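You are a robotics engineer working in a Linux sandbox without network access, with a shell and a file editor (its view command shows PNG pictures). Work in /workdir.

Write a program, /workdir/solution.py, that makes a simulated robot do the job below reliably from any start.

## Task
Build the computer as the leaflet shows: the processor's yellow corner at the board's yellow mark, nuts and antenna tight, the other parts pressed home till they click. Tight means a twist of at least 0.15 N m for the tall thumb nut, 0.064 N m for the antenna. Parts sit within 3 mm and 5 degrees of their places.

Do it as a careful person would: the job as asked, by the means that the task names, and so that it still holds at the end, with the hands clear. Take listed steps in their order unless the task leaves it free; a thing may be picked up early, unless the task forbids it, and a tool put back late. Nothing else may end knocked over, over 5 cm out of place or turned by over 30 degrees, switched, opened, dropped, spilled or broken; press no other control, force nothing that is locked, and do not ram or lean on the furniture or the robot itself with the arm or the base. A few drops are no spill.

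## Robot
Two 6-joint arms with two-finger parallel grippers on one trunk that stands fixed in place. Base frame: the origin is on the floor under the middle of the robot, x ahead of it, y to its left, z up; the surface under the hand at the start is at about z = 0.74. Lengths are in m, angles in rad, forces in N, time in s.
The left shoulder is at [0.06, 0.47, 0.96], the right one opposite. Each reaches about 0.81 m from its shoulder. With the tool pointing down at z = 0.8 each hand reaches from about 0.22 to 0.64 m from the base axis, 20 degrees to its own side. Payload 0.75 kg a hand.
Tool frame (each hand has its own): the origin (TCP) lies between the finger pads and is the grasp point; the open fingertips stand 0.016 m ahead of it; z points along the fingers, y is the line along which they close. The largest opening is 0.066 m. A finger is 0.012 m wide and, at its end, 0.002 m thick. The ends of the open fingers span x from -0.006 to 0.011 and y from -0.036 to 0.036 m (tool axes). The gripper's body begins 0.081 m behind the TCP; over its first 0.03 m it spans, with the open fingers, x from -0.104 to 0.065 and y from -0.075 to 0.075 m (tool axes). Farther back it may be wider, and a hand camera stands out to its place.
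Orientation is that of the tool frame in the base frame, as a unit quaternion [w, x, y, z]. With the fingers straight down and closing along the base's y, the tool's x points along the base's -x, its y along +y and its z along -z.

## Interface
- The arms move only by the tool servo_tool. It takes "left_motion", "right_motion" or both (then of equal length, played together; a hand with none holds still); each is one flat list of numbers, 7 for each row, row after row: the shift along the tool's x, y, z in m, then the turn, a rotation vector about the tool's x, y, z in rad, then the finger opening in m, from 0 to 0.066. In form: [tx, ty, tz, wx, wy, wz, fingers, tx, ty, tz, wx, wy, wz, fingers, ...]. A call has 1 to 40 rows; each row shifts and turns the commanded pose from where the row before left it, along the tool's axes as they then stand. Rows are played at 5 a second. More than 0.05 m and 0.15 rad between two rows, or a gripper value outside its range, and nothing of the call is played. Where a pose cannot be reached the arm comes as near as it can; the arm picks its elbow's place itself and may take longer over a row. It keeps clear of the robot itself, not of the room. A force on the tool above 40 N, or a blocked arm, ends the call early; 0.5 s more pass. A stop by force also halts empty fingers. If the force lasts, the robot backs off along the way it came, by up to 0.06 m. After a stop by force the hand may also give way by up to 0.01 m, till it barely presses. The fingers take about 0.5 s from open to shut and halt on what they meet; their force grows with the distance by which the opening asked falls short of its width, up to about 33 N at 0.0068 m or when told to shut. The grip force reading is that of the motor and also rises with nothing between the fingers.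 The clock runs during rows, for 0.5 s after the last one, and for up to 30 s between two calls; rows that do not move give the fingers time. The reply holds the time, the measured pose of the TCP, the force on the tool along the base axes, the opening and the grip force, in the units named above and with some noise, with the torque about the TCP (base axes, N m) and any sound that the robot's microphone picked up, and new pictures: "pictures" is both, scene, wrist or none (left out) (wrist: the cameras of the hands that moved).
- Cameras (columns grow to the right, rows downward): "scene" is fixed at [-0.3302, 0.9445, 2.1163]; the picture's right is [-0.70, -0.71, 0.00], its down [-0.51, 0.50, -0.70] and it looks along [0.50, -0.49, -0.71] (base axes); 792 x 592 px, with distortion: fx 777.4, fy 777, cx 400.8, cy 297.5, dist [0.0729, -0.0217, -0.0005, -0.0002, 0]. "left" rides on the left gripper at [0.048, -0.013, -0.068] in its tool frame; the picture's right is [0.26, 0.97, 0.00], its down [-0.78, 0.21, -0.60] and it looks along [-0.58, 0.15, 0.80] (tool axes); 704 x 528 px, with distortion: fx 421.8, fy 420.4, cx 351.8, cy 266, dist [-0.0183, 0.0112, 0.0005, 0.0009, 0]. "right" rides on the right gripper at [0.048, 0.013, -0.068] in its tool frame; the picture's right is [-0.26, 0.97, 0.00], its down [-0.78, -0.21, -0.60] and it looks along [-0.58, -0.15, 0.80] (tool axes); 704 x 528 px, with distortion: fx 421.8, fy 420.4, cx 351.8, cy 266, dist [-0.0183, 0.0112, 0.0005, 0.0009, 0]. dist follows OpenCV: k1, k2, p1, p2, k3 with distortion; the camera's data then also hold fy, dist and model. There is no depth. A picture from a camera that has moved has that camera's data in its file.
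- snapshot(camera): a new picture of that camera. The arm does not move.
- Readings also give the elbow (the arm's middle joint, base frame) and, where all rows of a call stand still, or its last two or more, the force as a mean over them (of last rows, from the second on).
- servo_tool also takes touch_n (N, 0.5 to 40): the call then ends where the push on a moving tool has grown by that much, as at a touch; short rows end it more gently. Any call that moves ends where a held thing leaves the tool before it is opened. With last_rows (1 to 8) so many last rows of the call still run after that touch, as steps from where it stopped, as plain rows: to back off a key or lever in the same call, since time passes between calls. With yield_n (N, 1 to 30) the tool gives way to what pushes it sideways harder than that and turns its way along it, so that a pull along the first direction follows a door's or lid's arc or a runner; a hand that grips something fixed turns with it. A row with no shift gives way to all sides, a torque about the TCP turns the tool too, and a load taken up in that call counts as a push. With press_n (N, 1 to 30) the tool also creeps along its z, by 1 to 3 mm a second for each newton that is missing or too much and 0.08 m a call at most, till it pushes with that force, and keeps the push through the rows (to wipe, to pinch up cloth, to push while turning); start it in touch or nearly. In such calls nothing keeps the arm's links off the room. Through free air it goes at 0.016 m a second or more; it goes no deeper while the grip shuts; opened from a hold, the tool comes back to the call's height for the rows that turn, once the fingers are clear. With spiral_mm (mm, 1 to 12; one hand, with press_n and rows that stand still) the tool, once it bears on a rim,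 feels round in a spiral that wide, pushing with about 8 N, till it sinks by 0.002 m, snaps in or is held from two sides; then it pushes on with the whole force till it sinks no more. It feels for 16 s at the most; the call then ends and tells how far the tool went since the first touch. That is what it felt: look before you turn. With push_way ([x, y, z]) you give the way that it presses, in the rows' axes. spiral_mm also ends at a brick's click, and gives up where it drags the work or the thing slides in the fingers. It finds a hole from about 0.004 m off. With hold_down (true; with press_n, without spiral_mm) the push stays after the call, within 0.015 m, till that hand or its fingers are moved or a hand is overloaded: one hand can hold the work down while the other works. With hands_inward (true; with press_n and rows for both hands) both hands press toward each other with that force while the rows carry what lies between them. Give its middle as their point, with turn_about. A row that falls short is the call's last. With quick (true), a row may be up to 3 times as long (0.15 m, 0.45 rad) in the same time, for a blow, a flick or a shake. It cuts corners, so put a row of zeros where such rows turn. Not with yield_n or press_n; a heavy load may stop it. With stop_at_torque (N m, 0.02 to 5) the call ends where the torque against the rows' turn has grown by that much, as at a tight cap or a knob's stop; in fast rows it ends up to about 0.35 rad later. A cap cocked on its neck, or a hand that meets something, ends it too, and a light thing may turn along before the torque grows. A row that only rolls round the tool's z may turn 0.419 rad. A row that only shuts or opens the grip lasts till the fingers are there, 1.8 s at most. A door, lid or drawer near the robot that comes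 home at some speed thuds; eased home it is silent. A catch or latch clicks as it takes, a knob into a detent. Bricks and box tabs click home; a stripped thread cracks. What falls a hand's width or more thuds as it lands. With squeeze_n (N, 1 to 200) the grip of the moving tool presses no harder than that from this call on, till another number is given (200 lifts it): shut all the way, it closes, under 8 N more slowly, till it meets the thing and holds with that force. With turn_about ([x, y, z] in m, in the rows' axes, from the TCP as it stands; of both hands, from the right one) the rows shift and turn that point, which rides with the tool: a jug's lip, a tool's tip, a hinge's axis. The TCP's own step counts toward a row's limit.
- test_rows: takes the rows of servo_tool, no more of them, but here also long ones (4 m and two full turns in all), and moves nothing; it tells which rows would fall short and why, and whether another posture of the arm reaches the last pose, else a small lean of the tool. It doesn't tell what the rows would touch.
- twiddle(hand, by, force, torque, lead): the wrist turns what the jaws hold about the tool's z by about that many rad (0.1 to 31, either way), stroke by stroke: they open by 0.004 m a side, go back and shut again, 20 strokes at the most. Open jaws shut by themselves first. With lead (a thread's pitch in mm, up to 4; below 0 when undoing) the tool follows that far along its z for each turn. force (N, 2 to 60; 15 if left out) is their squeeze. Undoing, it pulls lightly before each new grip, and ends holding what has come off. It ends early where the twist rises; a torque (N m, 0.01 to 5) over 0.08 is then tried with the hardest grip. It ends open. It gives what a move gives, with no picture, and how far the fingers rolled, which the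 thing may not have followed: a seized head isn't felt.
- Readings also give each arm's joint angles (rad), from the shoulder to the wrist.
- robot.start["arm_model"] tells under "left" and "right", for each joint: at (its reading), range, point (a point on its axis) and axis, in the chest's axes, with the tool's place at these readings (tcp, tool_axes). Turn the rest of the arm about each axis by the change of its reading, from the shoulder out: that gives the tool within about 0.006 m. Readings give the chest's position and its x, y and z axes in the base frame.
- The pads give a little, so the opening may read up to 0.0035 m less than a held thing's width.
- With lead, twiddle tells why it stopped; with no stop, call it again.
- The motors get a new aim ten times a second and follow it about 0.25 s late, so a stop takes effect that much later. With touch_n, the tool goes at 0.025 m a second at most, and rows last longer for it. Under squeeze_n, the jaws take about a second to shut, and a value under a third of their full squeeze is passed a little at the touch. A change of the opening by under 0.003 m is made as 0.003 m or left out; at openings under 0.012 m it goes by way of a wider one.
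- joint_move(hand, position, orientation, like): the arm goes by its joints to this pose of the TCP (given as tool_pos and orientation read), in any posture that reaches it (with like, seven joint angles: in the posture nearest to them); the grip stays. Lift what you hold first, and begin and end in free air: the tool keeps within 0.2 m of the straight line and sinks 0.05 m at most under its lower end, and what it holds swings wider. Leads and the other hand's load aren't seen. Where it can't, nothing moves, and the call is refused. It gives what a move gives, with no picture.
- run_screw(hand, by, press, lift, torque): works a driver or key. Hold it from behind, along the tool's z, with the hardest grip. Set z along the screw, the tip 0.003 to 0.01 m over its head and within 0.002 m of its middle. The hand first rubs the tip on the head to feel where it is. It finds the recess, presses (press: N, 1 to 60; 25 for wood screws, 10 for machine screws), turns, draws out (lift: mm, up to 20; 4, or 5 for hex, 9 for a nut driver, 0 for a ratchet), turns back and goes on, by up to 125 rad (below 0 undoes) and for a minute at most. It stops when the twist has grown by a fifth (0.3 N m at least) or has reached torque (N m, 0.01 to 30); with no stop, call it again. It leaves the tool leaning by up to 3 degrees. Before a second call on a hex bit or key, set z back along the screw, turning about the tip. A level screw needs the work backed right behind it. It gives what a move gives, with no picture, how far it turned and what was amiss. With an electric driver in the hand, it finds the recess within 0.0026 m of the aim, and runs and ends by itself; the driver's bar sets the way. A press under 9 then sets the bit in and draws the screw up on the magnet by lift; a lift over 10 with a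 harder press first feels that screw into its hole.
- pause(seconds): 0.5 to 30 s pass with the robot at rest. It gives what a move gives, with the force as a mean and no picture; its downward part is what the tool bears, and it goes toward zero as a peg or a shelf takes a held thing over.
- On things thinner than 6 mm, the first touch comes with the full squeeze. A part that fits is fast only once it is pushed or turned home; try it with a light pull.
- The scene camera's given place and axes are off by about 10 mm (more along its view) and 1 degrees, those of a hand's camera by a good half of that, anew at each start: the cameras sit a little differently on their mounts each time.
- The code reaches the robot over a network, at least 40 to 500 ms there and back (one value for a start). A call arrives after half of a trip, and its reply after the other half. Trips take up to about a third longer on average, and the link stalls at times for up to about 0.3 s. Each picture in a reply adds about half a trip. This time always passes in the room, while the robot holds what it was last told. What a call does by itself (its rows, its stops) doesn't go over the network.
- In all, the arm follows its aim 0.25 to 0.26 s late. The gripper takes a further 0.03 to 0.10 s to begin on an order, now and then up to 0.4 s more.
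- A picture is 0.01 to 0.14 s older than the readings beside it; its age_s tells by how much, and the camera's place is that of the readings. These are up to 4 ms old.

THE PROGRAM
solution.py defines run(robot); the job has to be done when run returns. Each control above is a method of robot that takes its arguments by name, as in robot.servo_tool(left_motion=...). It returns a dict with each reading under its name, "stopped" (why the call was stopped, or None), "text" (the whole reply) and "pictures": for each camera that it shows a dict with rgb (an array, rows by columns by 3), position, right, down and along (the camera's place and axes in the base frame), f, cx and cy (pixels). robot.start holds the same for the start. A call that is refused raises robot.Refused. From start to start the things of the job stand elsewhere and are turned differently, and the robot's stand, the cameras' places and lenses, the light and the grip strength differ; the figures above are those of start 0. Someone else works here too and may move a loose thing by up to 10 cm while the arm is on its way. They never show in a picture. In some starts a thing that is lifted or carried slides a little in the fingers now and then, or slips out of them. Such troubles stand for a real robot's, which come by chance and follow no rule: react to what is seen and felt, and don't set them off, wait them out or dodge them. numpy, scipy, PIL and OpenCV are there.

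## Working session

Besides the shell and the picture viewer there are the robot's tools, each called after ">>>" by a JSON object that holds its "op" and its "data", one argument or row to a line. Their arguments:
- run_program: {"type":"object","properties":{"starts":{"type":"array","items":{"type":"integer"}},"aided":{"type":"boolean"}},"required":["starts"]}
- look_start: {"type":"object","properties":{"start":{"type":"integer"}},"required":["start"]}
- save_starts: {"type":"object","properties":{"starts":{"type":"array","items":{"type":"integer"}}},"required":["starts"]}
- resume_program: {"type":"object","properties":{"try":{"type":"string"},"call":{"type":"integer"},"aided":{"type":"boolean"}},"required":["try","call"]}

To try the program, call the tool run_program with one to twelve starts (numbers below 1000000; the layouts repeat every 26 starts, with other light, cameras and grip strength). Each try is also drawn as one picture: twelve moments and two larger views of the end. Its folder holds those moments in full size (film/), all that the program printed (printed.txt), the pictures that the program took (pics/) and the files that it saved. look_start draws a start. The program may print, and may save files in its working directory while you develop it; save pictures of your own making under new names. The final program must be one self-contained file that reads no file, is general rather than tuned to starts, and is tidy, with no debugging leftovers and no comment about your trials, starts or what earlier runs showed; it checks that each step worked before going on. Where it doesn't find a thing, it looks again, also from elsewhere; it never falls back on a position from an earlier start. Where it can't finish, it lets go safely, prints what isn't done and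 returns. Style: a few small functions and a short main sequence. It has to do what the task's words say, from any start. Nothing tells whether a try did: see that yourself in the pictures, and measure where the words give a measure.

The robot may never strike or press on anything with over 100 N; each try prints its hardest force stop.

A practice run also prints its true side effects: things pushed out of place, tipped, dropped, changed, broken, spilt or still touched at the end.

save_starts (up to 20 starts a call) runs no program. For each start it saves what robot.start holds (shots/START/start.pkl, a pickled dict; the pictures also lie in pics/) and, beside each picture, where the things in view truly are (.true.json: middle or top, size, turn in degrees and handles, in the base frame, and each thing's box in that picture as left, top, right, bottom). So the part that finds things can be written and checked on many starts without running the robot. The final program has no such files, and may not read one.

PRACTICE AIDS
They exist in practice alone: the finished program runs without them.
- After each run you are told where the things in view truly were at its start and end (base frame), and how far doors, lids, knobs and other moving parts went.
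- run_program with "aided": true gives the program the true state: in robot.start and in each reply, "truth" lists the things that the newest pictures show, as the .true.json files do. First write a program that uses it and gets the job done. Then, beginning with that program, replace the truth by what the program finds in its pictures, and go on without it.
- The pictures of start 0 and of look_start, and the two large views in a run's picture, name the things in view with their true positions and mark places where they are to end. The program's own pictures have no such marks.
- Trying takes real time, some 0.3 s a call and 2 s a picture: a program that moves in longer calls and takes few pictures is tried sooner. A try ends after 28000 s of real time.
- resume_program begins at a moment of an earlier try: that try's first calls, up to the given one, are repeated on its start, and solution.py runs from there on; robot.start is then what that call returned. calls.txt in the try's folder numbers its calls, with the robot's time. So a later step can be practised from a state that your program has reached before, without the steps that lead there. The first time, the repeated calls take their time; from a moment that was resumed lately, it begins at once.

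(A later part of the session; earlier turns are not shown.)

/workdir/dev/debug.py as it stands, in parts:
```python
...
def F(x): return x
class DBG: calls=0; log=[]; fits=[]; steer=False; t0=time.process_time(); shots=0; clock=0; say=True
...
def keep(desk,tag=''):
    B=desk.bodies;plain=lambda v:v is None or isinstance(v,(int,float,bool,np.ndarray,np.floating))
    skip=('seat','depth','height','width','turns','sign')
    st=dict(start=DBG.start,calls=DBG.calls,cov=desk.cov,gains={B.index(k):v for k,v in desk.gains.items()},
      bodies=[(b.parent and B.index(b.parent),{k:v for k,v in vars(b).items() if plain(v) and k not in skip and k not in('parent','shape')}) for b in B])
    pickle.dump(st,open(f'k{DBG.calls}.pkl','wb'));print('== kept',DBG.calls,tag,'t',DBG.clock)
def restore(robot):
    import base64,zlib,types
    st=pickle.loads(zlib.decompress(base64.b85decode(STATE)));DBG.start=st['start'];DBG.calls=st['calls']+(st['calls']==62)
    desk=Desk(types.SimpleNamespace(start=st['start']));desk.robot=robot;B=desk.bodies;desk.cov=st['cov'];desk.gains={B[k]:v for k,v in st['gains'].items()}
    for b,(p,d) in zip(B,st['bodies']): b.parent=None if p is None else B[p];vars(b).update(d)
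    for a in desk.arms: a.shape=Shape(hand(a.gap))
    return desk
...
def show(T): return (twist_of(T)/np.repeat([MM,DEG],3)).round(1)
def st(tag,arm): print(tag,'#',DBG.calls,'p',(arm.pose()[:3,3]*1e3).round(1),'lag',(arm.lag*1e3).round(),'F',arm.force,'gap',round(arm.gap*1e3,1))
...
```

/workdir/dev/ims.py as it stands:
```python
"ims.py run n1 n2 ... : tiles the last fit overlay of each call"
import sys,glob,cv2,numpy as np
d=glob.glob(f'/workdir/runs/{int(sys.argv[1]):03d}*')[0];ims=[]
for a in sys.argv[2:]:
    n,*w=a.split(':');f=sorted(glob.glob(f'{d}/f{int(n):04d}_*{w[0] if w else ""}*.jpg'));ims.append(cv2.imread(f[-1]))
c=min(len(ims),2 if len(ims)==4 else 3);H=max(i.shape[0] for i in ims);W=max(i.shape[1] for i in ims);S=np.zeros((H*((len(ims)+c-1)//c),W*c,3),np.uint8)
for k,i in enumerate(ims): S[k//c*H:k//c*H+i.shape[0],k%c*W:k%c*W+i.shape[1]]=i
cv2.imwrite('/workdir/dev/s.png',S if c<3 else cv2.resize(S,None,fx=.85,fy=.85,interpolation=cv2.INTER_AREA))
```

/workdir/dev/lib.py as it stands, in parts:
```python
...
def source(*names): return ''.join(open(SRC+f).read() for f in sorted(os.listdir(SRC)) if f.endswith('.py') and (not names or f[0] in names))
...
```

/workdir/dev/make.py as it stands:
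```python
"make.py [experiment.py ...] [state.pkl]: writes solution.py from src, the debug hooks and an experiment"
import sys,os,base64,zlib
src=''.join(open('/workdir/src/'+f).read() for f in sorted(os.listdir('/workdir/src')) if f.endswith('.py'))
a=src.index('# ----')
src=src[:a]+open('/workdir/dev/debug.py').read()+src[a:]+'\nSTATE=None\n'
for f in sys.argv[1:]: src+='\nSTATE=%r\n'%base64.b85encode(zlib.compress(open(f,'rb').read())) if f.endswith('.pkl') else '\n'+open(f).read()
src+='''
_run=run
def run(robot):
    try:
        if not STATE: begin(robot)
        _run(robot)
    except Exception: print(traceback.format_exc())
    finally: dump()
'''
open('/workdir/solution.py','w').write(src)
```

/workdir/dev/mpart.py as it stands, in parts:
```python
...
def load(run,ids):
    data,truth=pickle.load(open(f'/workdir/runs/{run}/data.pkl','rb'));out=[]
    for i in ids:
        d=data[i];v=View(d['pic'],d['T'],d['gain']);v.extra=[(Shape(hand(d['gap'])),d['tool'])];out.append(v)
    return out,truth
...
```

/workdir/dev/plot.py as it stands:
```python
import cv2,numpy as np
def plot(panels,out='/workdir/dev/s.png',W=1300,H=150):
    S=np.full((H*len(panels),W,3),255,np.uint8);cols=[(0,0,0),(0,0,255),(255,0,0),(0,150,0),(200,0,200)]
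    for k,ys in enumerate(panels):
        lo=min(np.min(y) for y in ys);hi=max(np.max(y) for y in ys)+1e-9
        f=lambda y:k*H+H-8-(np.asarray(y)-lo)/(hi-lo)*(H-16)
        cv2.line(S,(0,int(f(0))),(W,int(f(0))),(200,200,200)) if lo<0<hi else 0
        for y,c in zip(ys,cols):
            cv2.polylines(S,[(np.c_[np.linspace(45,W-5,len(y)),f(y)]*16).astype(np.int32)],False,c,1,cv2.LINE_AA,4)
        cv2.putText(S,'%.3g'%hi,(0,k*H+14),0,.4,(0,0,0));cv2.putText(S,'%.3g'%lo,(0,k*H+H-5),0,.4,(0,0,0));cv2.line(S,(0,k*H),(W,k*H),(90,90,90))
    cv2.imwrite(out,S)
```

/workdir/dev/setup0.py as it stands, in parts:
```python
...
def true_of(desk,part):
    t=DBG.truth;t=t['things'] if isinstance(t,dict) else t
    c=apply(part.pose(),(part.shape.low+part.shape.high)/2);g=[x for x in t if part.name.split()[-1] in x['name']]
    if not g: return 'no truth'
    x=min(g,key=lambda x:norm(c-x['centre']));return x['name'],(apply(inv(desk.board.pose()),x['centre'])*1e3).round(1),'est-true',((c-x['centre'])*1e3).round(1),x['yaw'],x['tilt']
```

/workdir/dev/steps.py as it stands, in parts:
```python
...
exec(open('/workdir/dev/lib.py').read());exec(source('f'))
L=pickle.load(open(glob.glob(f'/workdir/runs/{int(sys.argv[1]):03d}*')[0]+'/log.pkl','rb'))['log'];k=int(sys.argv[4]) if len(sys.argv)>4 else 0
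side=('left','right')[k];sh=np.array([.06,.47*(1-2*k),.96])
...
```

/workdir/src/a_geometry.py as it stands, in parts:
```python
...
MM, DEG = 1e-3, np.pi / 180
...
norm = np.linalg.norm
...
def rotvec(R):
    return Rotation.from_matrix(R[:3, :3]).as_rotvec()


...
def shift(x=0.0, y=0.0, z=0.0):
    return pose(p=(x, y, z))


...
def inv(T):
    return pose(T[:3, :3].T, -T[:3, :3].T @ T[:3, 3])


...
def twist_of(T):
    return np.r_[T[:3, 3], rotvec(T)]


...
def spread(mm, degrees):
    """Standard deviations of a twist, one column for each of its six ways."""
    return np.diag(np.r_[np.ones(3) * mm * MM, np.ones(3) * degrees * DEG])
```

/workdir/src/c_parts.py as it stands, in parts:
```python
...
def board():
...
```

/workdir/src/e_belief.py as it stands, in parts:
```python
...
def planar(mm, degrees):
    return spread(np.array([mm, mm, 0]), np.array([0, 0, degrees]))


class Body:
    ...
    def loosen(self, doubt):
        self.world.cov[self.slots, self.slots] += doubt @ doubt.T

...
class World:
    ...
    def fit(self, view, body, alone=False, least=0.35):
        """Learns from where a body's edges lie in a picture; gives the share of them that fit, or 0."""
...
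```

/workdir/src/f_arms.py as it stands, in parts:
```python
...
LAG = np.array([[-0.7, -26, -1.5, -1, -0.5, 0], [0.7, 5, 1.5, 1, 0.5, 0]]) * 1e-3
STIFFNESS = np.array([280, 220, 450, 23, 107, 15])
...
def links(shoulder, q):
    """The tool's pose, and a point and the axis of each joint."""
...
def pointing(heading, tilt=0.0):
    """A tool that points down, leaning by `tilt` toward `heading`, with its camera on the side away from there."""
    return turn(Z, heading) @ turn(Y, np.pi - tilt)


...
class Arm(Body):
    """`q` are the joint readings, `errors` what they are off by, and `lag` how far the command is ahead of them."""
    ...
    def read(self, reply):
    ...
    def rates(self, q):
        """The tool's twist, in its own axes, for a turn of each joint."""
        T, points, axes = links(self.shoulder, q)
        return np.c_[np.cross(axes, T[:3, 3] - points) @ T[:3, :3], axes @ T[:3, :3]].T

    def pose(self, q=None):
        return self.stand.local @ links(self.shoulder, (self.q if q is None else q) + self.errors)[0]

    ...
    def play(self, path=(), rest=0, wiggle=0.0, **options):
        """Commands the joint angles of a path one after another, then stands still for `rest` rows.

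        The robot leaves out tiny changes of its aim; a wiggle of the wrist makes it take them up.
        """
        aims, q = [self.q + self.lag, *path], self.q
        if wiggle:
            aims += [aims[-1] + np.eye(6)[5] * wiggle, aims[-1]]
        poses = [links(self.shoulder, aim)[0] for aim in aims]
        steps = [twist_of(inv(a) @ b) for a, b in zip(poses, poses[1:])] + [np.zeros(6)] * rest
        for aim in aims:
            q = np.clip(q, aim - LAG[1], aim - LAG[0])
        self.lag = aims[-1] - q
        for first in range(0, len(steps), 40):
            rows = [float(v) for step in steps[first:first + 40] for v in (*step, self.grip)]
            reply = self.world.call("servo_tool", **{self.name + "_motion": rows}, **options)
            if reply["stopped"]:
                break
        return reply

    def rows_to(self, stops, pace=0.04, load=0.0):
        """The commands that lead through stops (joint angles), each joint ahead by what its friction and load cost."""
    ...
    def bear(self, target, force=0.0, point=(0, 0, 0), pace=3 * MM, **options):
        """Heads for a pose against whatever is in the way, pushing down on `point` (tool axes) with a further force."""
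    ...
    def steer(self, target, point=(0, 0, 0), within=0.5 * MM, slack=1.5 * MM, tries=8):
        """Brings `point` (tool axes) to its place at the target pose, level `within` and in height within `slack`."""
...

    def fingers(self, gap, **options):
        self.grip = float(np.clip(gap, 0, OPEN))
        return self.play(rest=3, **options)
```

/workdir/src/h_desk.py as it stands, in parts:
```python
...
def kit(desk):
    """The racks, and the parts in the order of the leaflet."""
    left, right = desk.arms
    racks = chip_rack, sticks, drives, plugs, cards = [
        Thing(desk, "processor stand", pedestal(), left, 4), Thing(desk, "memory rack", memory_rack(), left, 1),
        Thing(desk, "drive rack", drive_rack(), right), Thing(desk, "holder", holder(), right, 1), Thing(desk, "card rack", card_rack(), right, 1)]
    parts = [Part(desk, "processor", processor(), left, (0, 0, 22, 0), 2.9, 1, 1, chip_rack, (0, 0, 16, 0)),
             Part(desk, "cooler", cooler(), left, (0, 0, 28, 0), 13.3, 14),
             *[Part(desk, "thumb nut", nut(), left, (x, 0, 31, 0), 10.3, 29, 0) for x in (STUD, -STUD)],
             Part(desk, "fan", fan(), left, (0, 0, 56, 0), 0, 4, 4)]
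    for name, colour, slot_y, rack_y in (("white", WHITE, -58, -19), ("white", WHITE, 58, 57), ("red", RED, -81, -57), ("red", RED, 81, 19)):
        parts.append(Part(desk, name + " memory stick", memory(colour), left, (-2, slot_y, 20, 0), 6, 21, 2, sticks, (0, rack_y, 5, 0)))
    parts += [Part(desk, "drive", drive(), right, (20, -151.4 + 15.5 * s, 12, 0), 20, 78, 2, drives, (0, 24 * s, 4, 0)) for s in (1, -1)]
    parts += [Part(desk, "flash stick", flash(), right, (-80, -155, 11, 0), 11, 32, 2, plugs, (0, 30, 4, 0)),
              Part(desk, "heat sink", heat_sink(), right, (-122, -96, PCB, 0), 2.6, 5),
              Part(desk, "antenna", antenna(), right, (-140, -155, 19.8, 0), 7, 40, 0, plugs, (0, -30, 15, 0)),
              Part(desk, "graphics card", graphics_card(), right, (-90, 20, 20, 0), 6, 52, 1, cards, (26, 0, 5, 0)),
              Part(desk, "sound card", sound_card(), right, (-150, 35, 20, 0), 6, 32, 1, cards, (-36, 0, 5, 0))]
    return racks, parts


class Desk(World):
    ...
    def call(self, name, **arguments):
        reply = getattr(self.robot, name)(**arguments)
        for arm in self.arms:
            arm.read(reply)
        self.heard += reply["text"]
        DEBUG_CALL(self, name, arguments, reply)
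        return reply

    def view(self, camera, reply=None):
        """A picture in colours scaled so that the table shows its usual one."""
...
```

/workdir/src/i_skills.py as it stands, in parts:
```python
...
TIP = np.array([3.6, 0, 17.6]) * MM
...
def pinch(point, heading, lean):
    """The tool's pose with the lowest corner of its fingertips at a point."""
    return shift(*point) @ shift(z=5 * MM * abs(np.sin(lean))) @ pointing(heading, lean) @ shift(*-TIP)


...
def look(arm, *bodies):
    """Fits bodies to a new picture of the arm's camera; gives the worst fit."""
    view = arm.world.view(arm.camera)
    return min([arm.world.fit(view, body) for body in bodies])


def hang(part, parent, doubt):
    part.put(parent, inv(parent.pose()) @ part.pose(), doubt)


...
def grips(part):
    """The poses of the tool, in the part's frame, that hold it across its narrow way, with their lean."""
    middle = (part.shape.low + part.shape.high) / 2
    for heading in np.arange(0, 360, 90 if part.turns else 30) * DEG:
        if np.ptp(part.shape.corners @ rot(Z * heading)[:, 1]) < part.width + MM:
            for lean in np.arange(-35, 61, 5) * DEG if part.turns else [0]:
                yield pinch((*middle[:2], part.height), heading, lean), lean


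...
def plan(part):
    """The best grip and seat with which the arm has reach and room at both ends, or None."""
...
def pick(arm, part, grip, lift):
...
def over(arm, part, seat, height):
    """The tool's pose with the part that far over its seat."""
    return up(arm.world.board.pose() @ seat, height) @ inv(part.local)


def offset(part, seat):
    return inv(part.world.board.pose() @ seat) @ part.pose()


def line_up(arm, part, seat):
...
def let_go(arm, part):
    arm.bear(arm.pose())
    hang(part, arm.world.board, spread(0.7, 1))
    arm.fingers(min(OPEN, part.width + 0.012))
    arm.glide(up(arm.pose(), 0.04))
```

```bash
cd /workdir && cat > dev/p5.py <<'E'
import sys,glob,pickle
exec(open('/workdir/dev/lib.py').read());exec(source('f'));exec(open('dev/plot.py').read())
sh=np.array([.06,.47,.96]);P=[]
o=pickle.load(open(glob.glob(f'runs/0{sys.argv[1]}*/out.pkl')[0],'rb'))
A=np.array([x[1] for x in o]);Q=np.array([x[2] for x in o]);tau=np.array([Arm.rates(type('a',(),dict(shoulder=sh)),x[2]).T@np.r_[links(sh,x[2])[0][:3,:3].T@x[6],links(sh,x[2])[0][:3,:3].T@x[7]] for x in o])
for j in range(6): P.append([(A[:,j]-Q[:,j])*1e3,-tau[:,j]/STIFFNESS[j]*1e3])
E=np.array([twist_of(inv(links(sh,a)[0])@links(sh,q)[0]) for a,q in zip(A,Q-tau/STIFFNESS)])
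P+= [list((E[:,:3]-np.median(E[:,:3],0)).T*1e3),list(E[:,3:].T*1e3)]
plot(P,W=1400,H=125)
E
python3 dev/p5.py 13
```

```text
(no output)
```

View /workdir/dev/s.png

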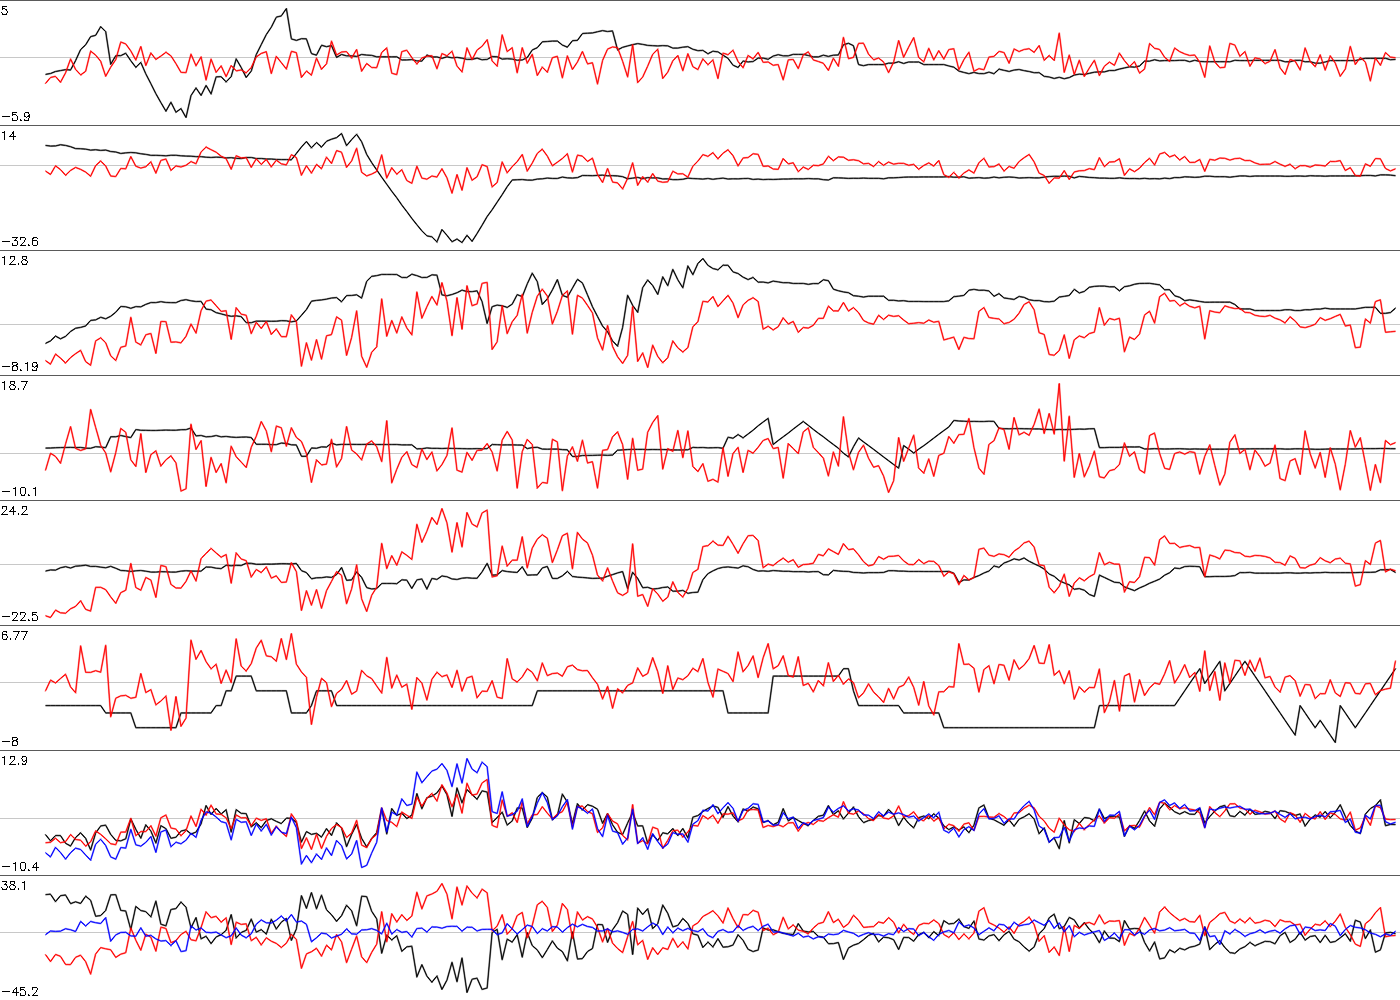

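```bash
cd /workdir && cat > dev/x6.py <<'E'
def seen(arm,part,seat,tag):
    part.loosen(spread(.3,.5));desk=arm.world;desk.board.loosen(planar(.3,.2));a=show(offset(part,seat));look(arm,part,desk.board);print('>>',tag,a,show(offset(part,seat)),'F',arm.force,true_of(desk,part)[1:])
def leave(arm,part,seat):
    desk=arm.world;let_go(arm,part);part.loosen(spread(1,2));v=desk.view(arm.camera);desk.fit(v,desk.board,alone=True);desk.fit(v,part);print('>> left at',show(offset(part,seat)),true_of(desk,part));keep(desk,'placed')
def run(robot):
    desk=restore(robot);L,R=desk.arms;B=desk.board;DBG.say=False
    for part in desk.parts[:4]:
        arm=part.arm
        if part.parent is arm: seat=part.seat
        else: grip,seat=plan(part);pick(arm,part,grip,.03);print(true_of(desk,part));keep(desk,'picked')
        line_up(arm,part,seat);foot=part.local[:3,3];keep(desk,'lined')
        if part.name=='processor':
            arm.steer(over(arm,part,seat,part.depth+.0015),foot,.3*MM,1*MM,20);seen(arm,part,seat,'hover');arm.fingers(.052)
        elif part.name=='cooler':
            arm.bear(over(arm,part,seat,.007),0,foot);seen(arm,part,seat,'peck')
            for f in (2,20): arm.bear(over(arm,part,seat,0),f,foot);seen(arm,part,seat,f)
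        else:
            arm.bear(over(arm,part,seat,.002),0,foot);seen(arm,part,seat,'peck');keep(desk,'pecked')
            for k in range(3):
                r=desk.call('twiddle',hand=arm.name,by=12,lead=1.5,torque=.25);arm.grip=arm.gap;arm.lag=LAG.mean(0);st('twiddled',arm);desk.view(arm.camera);print(true_of(desk,part),arm.q)
        leave(arm,part,seat)
E
python3 dev/make.py dev/setup0.py dev/x6.py runs/016_start6/k74.pkl && python3 dev/fake.py 6 | tail -2
```

```text
== kept 168 placed t 0.0
calls 168 pictures 282 clock 0.0 cpu 2
```

>>> {"op": "resume_program", "data": {
  "try": "016_start6",
  "call": 74,
  "aided": true
}}

```text
start 6: the program ran to its end; ended at 485 s after 141 calls; force stops 0; side effects: none; picture: runs/017_start6/film.png
truly, at the start (base frame, m): processor middle [0.645, 0.212, 0.759], turned -108.0 degrees; cooler middle [0.605, 0.324, 0.754], turned -96.0 degrees; tall thumb nut middle [0.641, 0.413, 0.76], turned -113.0 degrees; tall thumb nut middle [0.49, 0.41, 0.76], turned -116.0 degrees; cooler fan middle [0.594, 0.478, 0.748], turned -100.0 degrees; red memory stick middle [0.422, 0.313, 0.763], turned -85.0 degrees; white memory stick middle [0.419, 0.351, 0.763], turned -85.0 degrees; white memory stick middle [0.426, 0.276, 0.763], turned -85.0 degrees; red memory stick middle [0.429, 0.238, 0.763], turned -85.0 degrees; graphics card middle [0.67, -0.311, 0.782], turned -94.0 degrees; sound card middle [0.621, -0.308, 0.773], turned -94.0 degrees; teal drive middle [0.515, -0.223, 0.794], turned -72.0 degrees; teal drive middle [0.53, -0.269, 0.794], turned -72.0 degrees; purple heat sink middle [0.476, -0.349, 0.748], turned -92.0 degrees; yellow flash stick middle [0.38, -0.195, 0.77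], turned -58.0 degrees; antenna middle [0.412, -0.246, 0.801], turned -58.0 degrees
truly, at the end (base frame, m): cooler middle [0.382, 0.042, 0.783], turned -87.0 degrees; tall thumb nut middle [0.429, 0.044, 0.798], turned -58.0 degrees; tall thumb nut middle [0.337, 0.039, 0.799], turned 29.0 degrees; cooler fan middle [0.594, 0.478, 0.748], turned -100.0 degrees; red memory stick middle [0.422, 0.313, 0.763], turned -85.0 degrees; white memory stick middle [0.419, 0.351, 0.763], turned -85.0 degrees; white memory stick middle [0.426, 0.276, 0.763], turned -85.0 degrees; red memory stick middle [0.429, 0.238, 0.763], turned -85.0 degrees; graphics card middle [0.67, -0.311, 0.782], turned -94.0 degrees; sound card middle [0.621, -0.308, 0.773], turned -94.0 degrees; teal drive middle [0.515, -0.223, 0.794], turned -72.0 degrees; teal drive middle [0.53, -0.269, 0.794], turned -72.0 degrees; purple heat sink middle [0.476, -0.349, 0.748], turned -92.0 degrees; antenna middle [0.412, -0.246, 0.801], turned -58.0 degrees; computer test frame middle [0.34, 0.007, 0.762], turned -87.0 degrees; antenna holder middle [0.396, -0.221, 0.751], turned -58.0 degrees
re shut, and hold nothing']
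twiddled # 163 p [423.8  43.  835.1] lag [  0. -10.   0.   0.   0.   0.] F [ 5.  -7.2  2.8] gap 0.0
('tall thumb nut', array([44.6,  0.7, 58.3]), 'est-true', array([-1.9, -4.6, 10.1]), -59.0, 0) [-0.86   0.877  0.934 -0.002  1.347  3.06 ]
>> left at [ 3.7 -3.7 17.4 -0.4  0.2 72.1] ('tall thumb nut', array([44.6,  0.7, 58.3]), 'est-true', array([-1.9, -4.5, 10.1]), -58.0, 0)
== kept 168 placed t 329.6
shut # 181 p [495.  410.2 785.5] lag [ 0.  5. -2.  1.  0.  0.] F [-8.6  0.8  3.1] gap 19.9
lifted # 182 p [493.2 410.8 811.9] lag [  0. -26.  -2.   1.   0.   0.] F [ 1.2  0.6 -7.6] gap 19.9
('tall thumb nut', array([124.6, 361.7,  47.7]), 'est-true', array([ 0.8,  0.2, -0.6]), -116.0, 0)
== kept 183 picked t 353.9
== kept 203 lined t 380.5
>> peck [ 1.5  1.2 10.4  0.5 -0.4  0.3] [ 1.7  1.  10.3  0.3 -0.3  0.2] F [-9.  12.3  9.8] (array([-46.5,  -2.2,  59.1]), 'est-true', array([1.4, 0.7, 2.2]), -174.0, 5)
== kept 205 pecked t 384.0
  ! 206 twiddle {'hand': 'left', 'by': 12, 'lead': 1.5, 'torque': 0.25} the arm has no room for the strokes ['fingers rolled: 2.845', 'strokes: 5', 'stopped: the arm has no room for the strokes']
twiddled # 206 p [342.   34.3 829.7] lag [  0. -10.   0.   0.   0.   0.] F [ 3.8 -2.7  0. ] gap 17.9
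('tall thumb nut', array([-47.5,  -1.2,  59.1]), 'est-true', array([ 7.6, -6.8,  4.9]), 34.0, 0) [-0.986  0.735  1.221 -0.017  1.225  3.063]
  ! 208 twiddle {'hand': 'left', 'by': 12, 'lead': 1.5, 'torque': 0.25} the arm has no room for the strokes ['fingers rolled: 0.052', 'strokes: 3', 'stopped: the arm has no room for the strokes']
twiddled # 208 p [340.9  34.8 829. ] lag [  0. -10.   0.   0.   0.   0.] F [2.8 2.5 0.4] gap 18.6
('tall thumb nut', array([-47.5,  -1.2,  59.1]), 'est-true', array([ 6.6, -6.1,  4.4]), 32.0, 0) [-0.997  0.734  1.226  0.009  1.223  3.061]
  ! 210 twiddle {'hand': 'left', 'by': 12, 'lead': 1.5, 'torque': 0.25} the arm has no room for the strokes ['fingers rolled: 0.052', 'strokes: 3', 'stopped: the arm has no room for the strokes']
twiddled # 210 p [340.2  36.3 826.6] lag [  0. -10.   0.   0.   0.   0.] F [ 5.7 -4.4  1.8] gap 19.8
('tall thumb nut', array([-47.5,  -1.2,  59.1]), 'est-true', array([ 6. , -4.3,  1.8]), 29.0, 0) [-0.995  0.733  1.237  0.007  1.216  3.063]
>> left at [   2.8    3.5   10.     3.1    5.  -175.6] ('tall thumb nut', array([-47.5,  -1.2,  59.1]), 'est-true', array([ 3.9, -0.7,  1.8]), 29.0, 0)
== kept 215 placed t 484.9
calls 215 pictures 37 clock 484.9 cpu 8
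```

```bash
cd /workdir && head -30 runs/017_start6/printed.txt | cut -c1-260; ls runs/017_start6/pics | tail -30 | tr '\n' ' '; python3 dev/ims.py 17 206 215 168 205:nut 2>/dev/null; ls runs/017_start6/*.jpg | tail -22| tr '\n' ' ' | sed 's#runs/017_start6/##g'
```

```text
== kept 81 lined t 145.8
>> hover [-0.2  0.1  4.2 -0.5  0.   0.2] [-0.1  0.3  4.  -0.5 -0.1  0.2] F [-0.6  2.   1.4] (array([-0.8,  1.8, 29.1]), 'est-true', array([ 0.8, -1.4, -0.1]), -87.0, 1)
>> left at [-1.5  0.2  2.   0.1 -3.   0.2] ('processor', array([-2.9,  0.9, 26.2]), 'est-true', array([ 1.2, -0.6,  0.9]), -87.0, 0)
== kept 87 placed t 153.0
shut # 101 p [608.4 323.4 772.9] lag [ 0.  5. -2.  1.  0.  0.] F [-6.2  1.9  5.4] gap 55.5
lifted # 102 p [605.7 324.3 792.4] lag [  0. -26.  -2.  -1.   0.   0.] F [ 2.  -0.7 -8.7] gap 55.5
('cooler', array([232.4, 272.3,  34.6]), 'est-true', array([ 3.5, -0.8, -1. ]), -95.0, 0)
== kept 103 picked t 175.0
== kept 116 lined t 193.1
>> peck [ 1.2 -0.7 11.1 -0.  -0.2  0.5] [ 1.1 -0.6 10.8  0.1 -0.2  0.5] F [-0.2  0.2  4.1] (array([-0.7, -0.4, 53.2]), 'est-true', array([ 1.8, -0.2, -0.4]), -86.0, 0)
>> 2 [ 0.4 -0.6  0.4 -0.2  0.   0.3] [ 0.6 -0.5  0.3  0.1  0.   0.2] F [ 2.8 -3.6  9.5] (array([-1.7, -0.3, 43.2]), 'est-true', array([ 2.3, -0.1, -0.9]), -87.0, 0)
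>> 20 [ 0.4 -0.4  0.4 -0.4  0.4  0.1] [ 0.5 -0.5  0.4 -0.2  0.1  0.2] F [ 8.2 -8.7 15.2] (array([-1.7, -0.4, 43.2]), 'est-true', array([ 2.2,  0.1, -0.8]), -87.0, 1)
>> left at [-0.8  1.   0.5  0.4 -0.1 -0.1] ('cooler', array([-2.6,  1.6, 43.2]), 'est-true', array([ 1.7, -0.6, -0.8]), -87.0, 0)
== kept 126 placed t 207.0
shut # 140 p [643.7 414.9 787.5] lag [-1.  5. -1. -0.  0.  0.] F [-18.2   0.8   0.9] gap 19.9
lifted # 141 p [641.3 414.9 810.9] lag [ -1. -26.  -1.  -0.   0.   0.] F [ 0.6 -0.1 -7.3] gap 19.9
('tall thumb nut', array([273.4, 357.6,  45.8]), 'est-true', array([ 3.7, -1. , -1.3]), -113.0, 2)
== kept 142 picked t 230.2
== kept 156 lined t 248.3
>> peck [ 0.3 -0.2  8.3  0.1 -0.1  0.2] [ 0.8 -0.2  8.6  0.2  0.3  0. ] F [-4.   3.3  7.7] (array([44.6,  0.7, 59.3]), 'est-true', array([ 1.2, -1.6,  0.3]), -175.0, 0)
== kept 158 pecked t 250.8
  ! 159 twiddle {'hand': 'left', 'by': 12, 'lead': 1.5, 'torque': 0.25} the arm has no room for the strokes ['fingers rolled: 4.59', 'strokes: 5', 'stopped: the arm has no room for the strokes']
twiddled # 159 p [429.7  44.2 832. ] lag [  0. -10.   0.   0.   0.   0.] F [ 6.  -4.5 -0.4] gap 19.9
('tall thumb nut', array([44.6,  0.7, 58.3]), 'est-true', array([ 4.4, -3.7,  7.1]), -65.0, 0) [-0.849  0.877  0.944 -0.005  1.319  3.06 ]
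  ! 161 twiddle {'hand': 'left', 'by': 12, 'lead': 1.5, 'torque': 0.25} the force on the tool changed by as much as was asked; the commanded pose is now the measured one ['stopped: the force on the tool changed by as much as was asked; the commanded pose is no
twiddled # 161 p [427.4  44.6 833. ] lag [  0. -10.   0.   0.   0.   0.] F [ 4.  -3.7 -1.4] gap 65.9
('tall thumb nut', array([44.6,  0.7, 58.3]), 'est-true', array([ 0.3, -1. ,  8.2]), -65.0, 0) [-0.854  0.879  0.938 -0.     1.347  3.058]
  ! 163 twiddle {'hand': 'left', 'by': 12, 'lead': 1.5, 'torque': 0.25} the jaws are shut, and hold nothing ['fingers rolled: 0.0', 'strokes: 0', 'stopped: the jaws are shut, and hold nothing']
twiddled # 163 p [423.8  43.  835.1] lag [  0. -10.   0.   0.   0.   0.] F [ 5.  -7.2  2.8] gap 0.0
('tall thumb nut', array([44.6,  0.7, 58.3]), 'est-true', array([-1.9, -4.6, 10.1]), -59.0, 0) [-0.86   0.877  0.934 -0.002  1.347  3.06 ]
194_left.json 194_left.png 197_left.json 197_left.png 199_left.json 199_left.png 203_left.json 203_left.png 206_left.json 206_left.png 208_left.json 208_left.png 219_left.json 219_left.png 222_left.json 222_left.png 224_left.json 224_left.png 233_left.json 233_left.png 243_left.json 243_left.png 246_left.json 246_left.png 249_left.json 249_left.png 252_left.json 252_left.png 256_left.json 256_left.png f0144_032_board.jpg f0146_033_thumb_nut.jpg f0146_034_board.jpg f0149_035_thumb_nut.jpg f0149_036_board.jpg f0158_037_thumb_nut.jpg f0158_038_board.jpg f0168_039_board.jpg f0168_040_thumb_nut.jpg f0170_041_thumb_nut.jpg f0172_042_thumb_nut.jpg f0183_043_thumb_nut.jpg f0185_044_thumb_nut.jpg f0185_045_board.jpg f0187_046_thumb_nut.jpg f0187_047_board.jpg f0196_048_thumb_nut.jpg f0196_049_board.jpg f0205_050_thumb_nut.jpg f0205_051_board.jpg f0215_052_board.jpg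 f0215_053_thumb_nut.jpg 
```

```bash
cd /workdir && python3 - <<'E'
import pickle,numpy as np
np.set_printoptions(precision=3,suppress=True,linewidth=200)
L=pickle.load(open('runs/017_start6/log.pkl','rb'))['log']
for l in L:
    if l['n'] in (157,158,159,161,163,205,206,208,210): print(l['n'],l['r']['clock'],l['r']['left_joint angles'],l['r']['left_orientation'],l['r']['left_torque'],l['r']['left_finger_force'])
print([l['r']['text'] for l in L if l['n']==161][0][-700:])
print([l['r'].keys() for l in L if l['n']==159])
st=pickle.load(open('shots/6/start.pkl','rb'));print(st['arm_model']['left']['range'],st['arm_model']['left']['axis'])
E
python3 dev/ims.py 17 158:nut 168:nut 205:nut 215:nut
```

```text
157 250.1 [0.836, 0.874, 0.0, 0.969, 0.031, 1.292, 1.932] [-0.014, -0.525, 0.851, -0.006] [0.25, 0.49, 0.04] 28.9
158 250.8 [0.836, 0.874, 0.0, 0.969, 0.031, 1.292, 1.932] [-0.013, -0.524, 0.851, -0.006] [0.14, 0.3, 0.05] 29.2
159 285.7 [0.848, 0.878, 0.0, 0.944, 0.005, 1.318, -3.06] [0.003, 0.927, -0.374, 0.0] [0.08, 0.27, 0.04] 14.2
161 318.2 [0.853, 0.88, 0.0, 0.937, 0.002, 1.335, -3.058] [-0.002, 0.927, -0.375, -0.006] [-0.27, -0.21, 0.02] 0.0
163 323.5 [0.86, 0.878, 0.0, 0.934, 0.002, 1.346, -3.06] [-0.003, 0.926, -0.379, -0.007] [0.2, 0.26, 0.01] 0.2
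205 384.0 [0.981, 0.731, 0.0, 1.239, 0.03, 1.206, -0.017] [-0.021, 0.473, 0.881, -0.005] [-0.18, -0.11, -0.02] 28.7
206 417.8 [0.986, 0.737, 0.0, 1.22, 0.016, 1.225, -3.061] [-0.004, 0.901, -0.434, -0.021] [0.16, 0.32, 0.03] 29.2
208 449.9 [0.993, 0.735, 0.0, 1.225, -0.003, 1.222, -3.06] [-0.011, 0.897, -0.441, -0.017] [-0.07, 0.13, 0.0] 12.8
210 477.8 [0.995, 0.735, 0.0, 1.236, -0.007, 1.215, -3.061] [-0.014, 0.897, -0.442, -0.017] [0.14, 0.28, 0.05] 14.2
ger_gap: 0.0659
left_finger_force: 0.0
left_joint angles: [0.853, 0.88, 0.0, 0.937, 0.002, 1.335, -3.058]
left_elbow: [0.2371, 0.2669, 1.1059]
right_tool_pos: [0.2958, -0.4614, 1.0191]
right_orientation: [0.007, 0.013, 1.0, 0.005]
right_ft_force: [-0.2, 0.3, -0.1]
right_torque: [-0.06, -0.08, -0.03]
right_finger_gap: 0.0659
right_finger_force: 0.0
right_joint angles: [0.028, -0.407, 0.0, 2.112, 0.01, 1.424, 0.052]
right_elbow: [-0.0039, -0.472, 1.2591]
chest position: [0.0002, -0.0001, 0.9599]
chest axes: [[1.0, 0.0, 0.0], [0.0, 1.0, 0.0], [0.0, 0.0, 1.0]]
stopped: the force on the tool changed by as much as was asked; the commanded pose is now the measured one
fingers rolled: 0.0
strokes: 0
[dict_keys(['stopped', 'text', 'clock', 'left_tool_pos', 'left_orientation', 'left_ft_force', 'left_torque', 'left_finger_gap', 'left_finger_force', 'left_joint angles', 'left_elbow', 'right_tool_pos', 'right_orientation', 'right_ft_force', 'right_torque', 'right_finger_gap', 'right_finger_force', 'right_joint angles', 'right_elbow', 'chest position', 'chest axes', 'fingers rolled', 'strokes', 'truth'])]
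[[-3.05433, 3.05433], [-1.81514, 1.22173], [0.0, 0.0], [0.03491, 3.10669], [-3.05433, 3.05433], [-1.8326, 2.19911], [-3.05433, 3.05433]] [[0.0, 0.0, -1.0], [0.6639, 0.7478, 0.0], [0.0, 0.0, 0.0], [0.6639, 0.7478, 0.0], [-0.7317, 0.6497, 0.2063], [0.6641, 0.7477, 0.0007], [0.0079, -0.0079, 0.9999]]
```

View /workdir/dev/s.png

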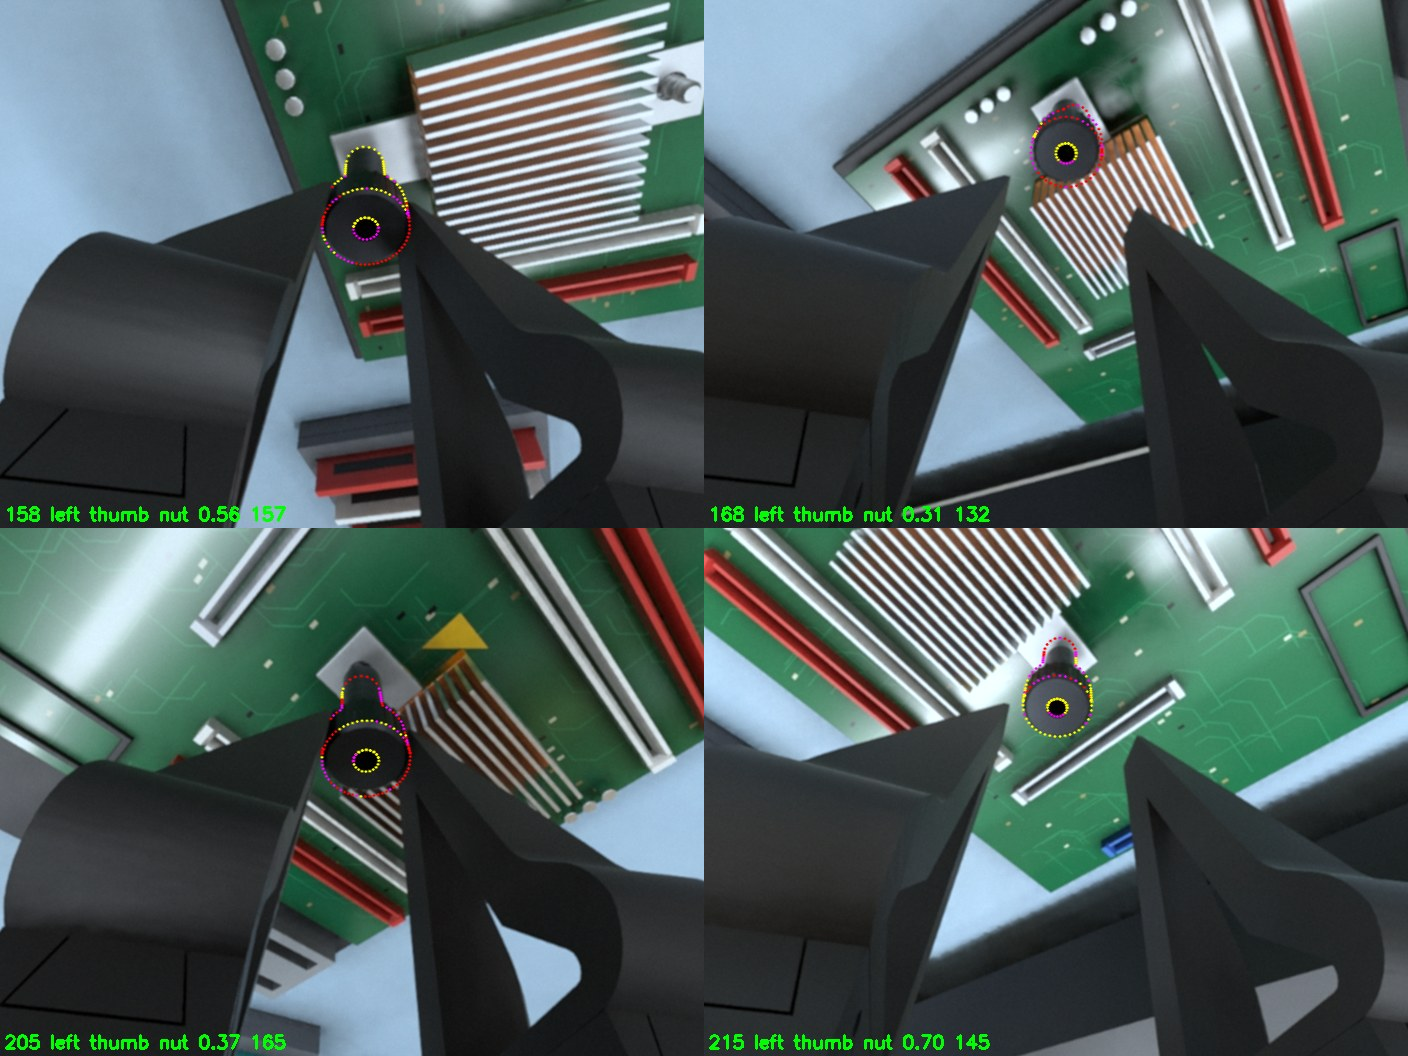

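```bash
cd /workdir && python3 - <<'E'
s=open('src/f_arms.py').read()
s=s.replace('''            if reply["stopped"]:
                break
        return reply
''','''            if reply["stopped"]:
                self.lag = self.lag * ("measured one" not in reply["stopped"])
                break
        return reply
''')
s=s.replace('''    def fingers(self''','''    def roll(self, angle, step=0.4, **options):
        """Turns the last joint alone to that angle."""
        aim = self.q + self.lag
        return self.play(np.linspace(aim, np.r_[aim[:5], angle], int(abs(angle - aim[5]) / step) + 2)[1:], **options)

    def fingers(self''')
open('src/f_arms.py','w').write(s)
s=open('src/i_skills.py').read()
s=s.replace('''                yield pinch((*middle[:2], part.height), heading, lean), lean
''','''                yield pinch((*middle[:2], part.height), heading, lean) @ shift(TIP[0] * (not part.turns)), lean
''')
open('src/i_skills.py','w').write(s)
s=open('src/h_desk.py').read()
s=s.replace("10.3, 29, 0","10.3, 27.5, 0")
open('src/h_desk.py','w').write(s)
E
cat > dev/x7.py <<'E'
def screw_test(arm,part,seat,strokes,final):
    desk=arm.world;B=desk.board;z=offset(part,seat)[2,3]
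    def axis(z):
        T=B.pose()@seat@shift(z=z+part.height+TIP[2]);return min((T@pointing(h) for h in np.arange(0,360,1)*DEG),key=lambda U:norm(rotvec(inv(U)@arm.pose())))
    hang(part,B,spread(1,1))
    for k in range(strokes):
        arm.bear(arm.pose());arm.fingers(part.width+.01);arm.roll(-2.7,rest=1);arm.steer(axis(z),TIP*Z,.8*MM,1*MM)
        arm.fingers(0,squeeze_n=12);arm.play(rest=3,pictures='wrist');a=arm.q[5];t=true_of(desk,part)[1:]
        r=arm.roll(2.7,stop_at_torque=.1,rest=2);print(k,'rolled',round(arm.q[5]-a,2),'z',round(z*1e3,1),t[0],t[2:],'gap',arm.gap,r['left_finger_force'] if arm.sign>0 else r['right_finger_force'],'tz',r[arm.name+'_torque'][2],arm.force,r['clock'])
        z-=(arm.q[5]-a)/6.28*.00125
        if r['stopped']: break
    keep(desk,'snug')
    arm.fingers(0,squeeze_n=200);o=[]
    if arm.q[5]>1.5: arm.fingers(part.width+.01);arm.roll(0);arm.fingers(0)
    for k in range(final):
        r=arm.roll(arm.q[5]+arm.lag[5]+.04,rest=3);o.append((round(arm.q[5],2),r[arm.name+'_torque'][2]))
    print(' '.join(f'{a}:{b}' for a,b in o));desk.view(arm.camera);print(true_of(desk,part))
def run(robot):
    desk=restore(robot);L,R=desk.arms;B=desk.board;DBG.say=False
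    part=desk.parts[2];screw_test(L,part,part.seat,12,30)
E
python3 dev/make.py dev/setup0.py dev/x7.py runs/017_start6/k158.pkl && python3 dev/fake.py 6 | tail -4 | cut -c1-200
```

```text
           ^^^^^^^^^^^^^^^^^^^^^^^^^^^^^^^^^^^^^^^^^^^^^^^^^^^^^^^^^^^^^^
AssertionError: [ 0.     0.     0.    -0.    -0.    -0.384  0.031]

calls 160 pictures 6 clock 0.0 cpu 0
```

>>> {"op": "resume_program", "data": {
  "try": "017_start6",
  "call": 158,
  "aided": true
}}

```text
start 6: the program ran to its end; ended at 419 s after 96 calls; force stops 0; side effects: gc nut0 is still touched; picture: runs/018_start6/film.png
truly, at the start (base frame, m): processor middle [0.645, 0.212, 0.759], turned -108.0 degrees; cooler middle [0.605, 0.324, 0.754], turned -96.0 degrees; tall thumb nut middle [0.641, 0.413, 0.76], turned -113.0 degrees; tall thumb nut middle [0.49, 0.41, 0.76], turned -116.0 degrees; cooler fan middle [0.594, 0.478, 0.748], turned -100.0 degrees; red memory stick middle [0.422, 0.313, 0.763], turned -85.0 degrees; white memory stick middle [0.419, 0.351, 0.763], turned -85.0 degrees; white memory stick middle [0.426, 0.276, 0.763], turned -85.0 degrees; red memory stick middle [0.429, 0.238, 0.763], turned -85.0 degrees; graphics card middle [0.67, -0.311, 0.782], turned -94.0 degrees; sound card middle [0.621, -0.308, 0.773], turned -94.0 degrees; teal drive middle [0.515, -0.223, 0.794], turned -72.0 degrees; teal drive middle [0.53, -0.269, 0.794], turned -72.0 degrees; purple heat sink middle [0.476, -0.349, 0.748], turned -92.0 degrees; yellow flash stick middle [0.38, -0.195, 0.77], turned -58.0 degrees; antenna middle [0.412, -0.246, 0.801], turned -58.0 degrees
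truly, at the end (base frame, m): cooler middle [0.388, 0.038, 0.783], turned -88.0 degrees; tall thumb nut middle [0.49, 0.41, 0.76], turned -116.0 degrees; cooler fan middle [0.594, 0.478, 0.748], turned -100.0 degrees; red memory stick middle [0.422, 0.313, 0.763], turned -85.0 degrees; white memory stick middle [0.419, 0.351, 0.763], turned -85.0 degrees; white memory stick middle [0.426, 0.276, 0.763], turned -85.0 degrees; red memory stick middle [0.429, 0.238, 0.763], turned -85.0 degrees; graphics card middle [0.67, -0.311, 0.782], turned -94.0 degrees; sound card middle [0.621, -0.308, 0.773], turned -94.0 degrees; teal drive middle [0.515, -0.223, 0.794], turned -72.0 degrees; teal drive middle [0.53, -0.269, 0.794], turned -72.0 degrees; purple heat sink middle [0.476, -0.349, 0.748], turned -92.0 degrees; yellow flash stick middle [0.38, -0.195, 0.77], turned -58.0 degrees; antenna middle [0.412, -0.246, 0.801], turned -58.0 degrees; computer test frame middle [0.345, 0.004, 0.762], turned -88.0 degrees; memory holder middle [0.424, 0.294, 0.75], turned -85.0 degrees
0 rolled 5.4 z 8.6 [44.6  0.7 59.3] (array([ 1.2, -1.6,  0.3]), -175.0, 0) gap 0.0199 10.6 tz 0.04 [-5.8  7.2  0.7] 270.4
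1 rolled 5.4 z 7.5 [44.6  0.7 58.3] (array([ 1.2, -1.6,  1.3]), -125.0, 0) gap 0.0198 11.4 tz 0.05 [-4.4  5.4  0.4] 288.5
2 rolled 5.39 z 6.4 [44.6  0.7 57.3] (array([ 1.2, -1.6,  2.3]), -66.0, 0) gap 0.0198 10.2 tz 0.05 [-11.6  11.1  -0.1] 302.0
3 rolled 5.39 z 5.3 [44.6  0.7 56.3] (array([ 1.2, -1.6,  3.3]), -7.0, 0) gap 0.0198 9.7 tz 0.11 [-7.8  7.8 -0.3] 317.2
4 rolled 5.38 z 4.3 [44.6  0.7 55.3] (array([ 1.2, -1.6,  4.3]), 54.0, 0) gap 0.0198 9.8 tz 0.1 [-11.   13.1  -1. ] 330.9
5 rolled 5.38 z 3.2 [44.6  0.7 55.3] (array([ 1.2, -1.6,  4.3]), 114.0, 0) gap 0.0198 9.3 tz 0.07 [ 2.6 -3.  -0.1] 349.1
6 rolled 5.4 z 2.1 [44.6  0.7 54.3] (array([ 1.2, -1.6,  5.3]), 173.0, 0) gap 0.0198 9.2 tz 0.0 [ 1.3 -2.5 -0.1] 363.2
  ! 222 servo_tool {'stop_at_torque': 0.1} stopped in row 7 (left hand): the torque grew by the amount asked; the commanded pose is now the measured one ['stopped in row 7 (left hand): the torque grew by the amount asked; the commanded pose is now the measured one']
7 rolled 2.1 z 1.0 [44.6  0.7 53.3] (array([ 1.2, -1.6,  6.3]), -126.0, 0) gap 0.015 9.0 tz -0.02 [ 5.1 -7.2  2.4] 375.8
== kept 222 snug t 375.8
  ! 224 servo_tool {} stopped in row 4 (left hand): the held thing left the tool; the commanded pose is now the measured one ['stopped in row 4 (left hand): the held thing left the tool; the commanded pose is now the measured one']
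-0.58:0.02 -0.55:0.03 -0.51:0.08 -0.47:0.0 -0.43:0.0 -0.39:0.0 -0.35:0.1 -0.31:0.1 -0.27:0.06 -0.23:0.08 -0.19:0.09 -0.15:0.06 -0.11:0.07 -0.08:0.08 -0.04:0.08 -0.0:0.08 0.04:0.15 0.08:0.16 0.13:0.16 0.16:0.15 0.21:0.12 0.25:0.15 0.29:0.12 0.32:0.13 0.36:0.06 0.41:0.15 0.45:0.11 0.48:0.12 0.53:0.1 0.57:0.1
('tall thumb nut', array([50.2, -5.6, 53.3]), 'est-true', array([-4.8,  4.4,  6.3]), 178.0, 0)
calls 254 pictures 9 clock 418.8 cpu 1
```

```bash
cd /workdir && cat > dev/pics.py <<'E'
"pics.py run crop(x0,y0,x1,y1) scale idx... : tiles raw pictures (indices into the sorted list, may be negative)"
import sys,glob,cv2,numpy as np
d=glob.glob(f'/workdir/runs/{int(sys.argv[1]):03d}*')[0];F=sorted(glob.glob(d+'/pics/*.png'),key=lambda f:int(f.split('/')[-1].split('_')[0]));x0,y0,x1,y1=map(int,sys.argv[2].split(','));s=float(sys.argv[3]);ims=[]
for i in sys.argv[4:]:
    im=cv2.resize(np.uint8(255*(cv2.imread(F[int(i)])[y0:y1,x0:x1]/255.)**.65),None,fx=s,fy=s,interpolation=cv2.INTER_CUBIC);cv2.putText(im,F[int(i)].split('/')[-1],(3,15),0,.5,(0,255,0),1);ims.append(im)
H=max(i.shape[0] for i in ims);W=max(i.shape[1] for i in ims);c=min(len(ims),max(1,1600//W));S=np.zeros((H*((len(ims)+c-1)//c),W*c,3),np.uint8)
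for k,i in enumerate(ims): S[k//c*H:k//c*H+i.shape[0],k%c*W:k%c*W+i.shape[1]]=i
cv2.imwrite('/workdir/dev/s.png',S)
E
python3 dev/pics.py 18 260,110,480,350 1.8 -9 -8 -6 -5 -4 -3 -2 -1
```

```text
(no output)
```

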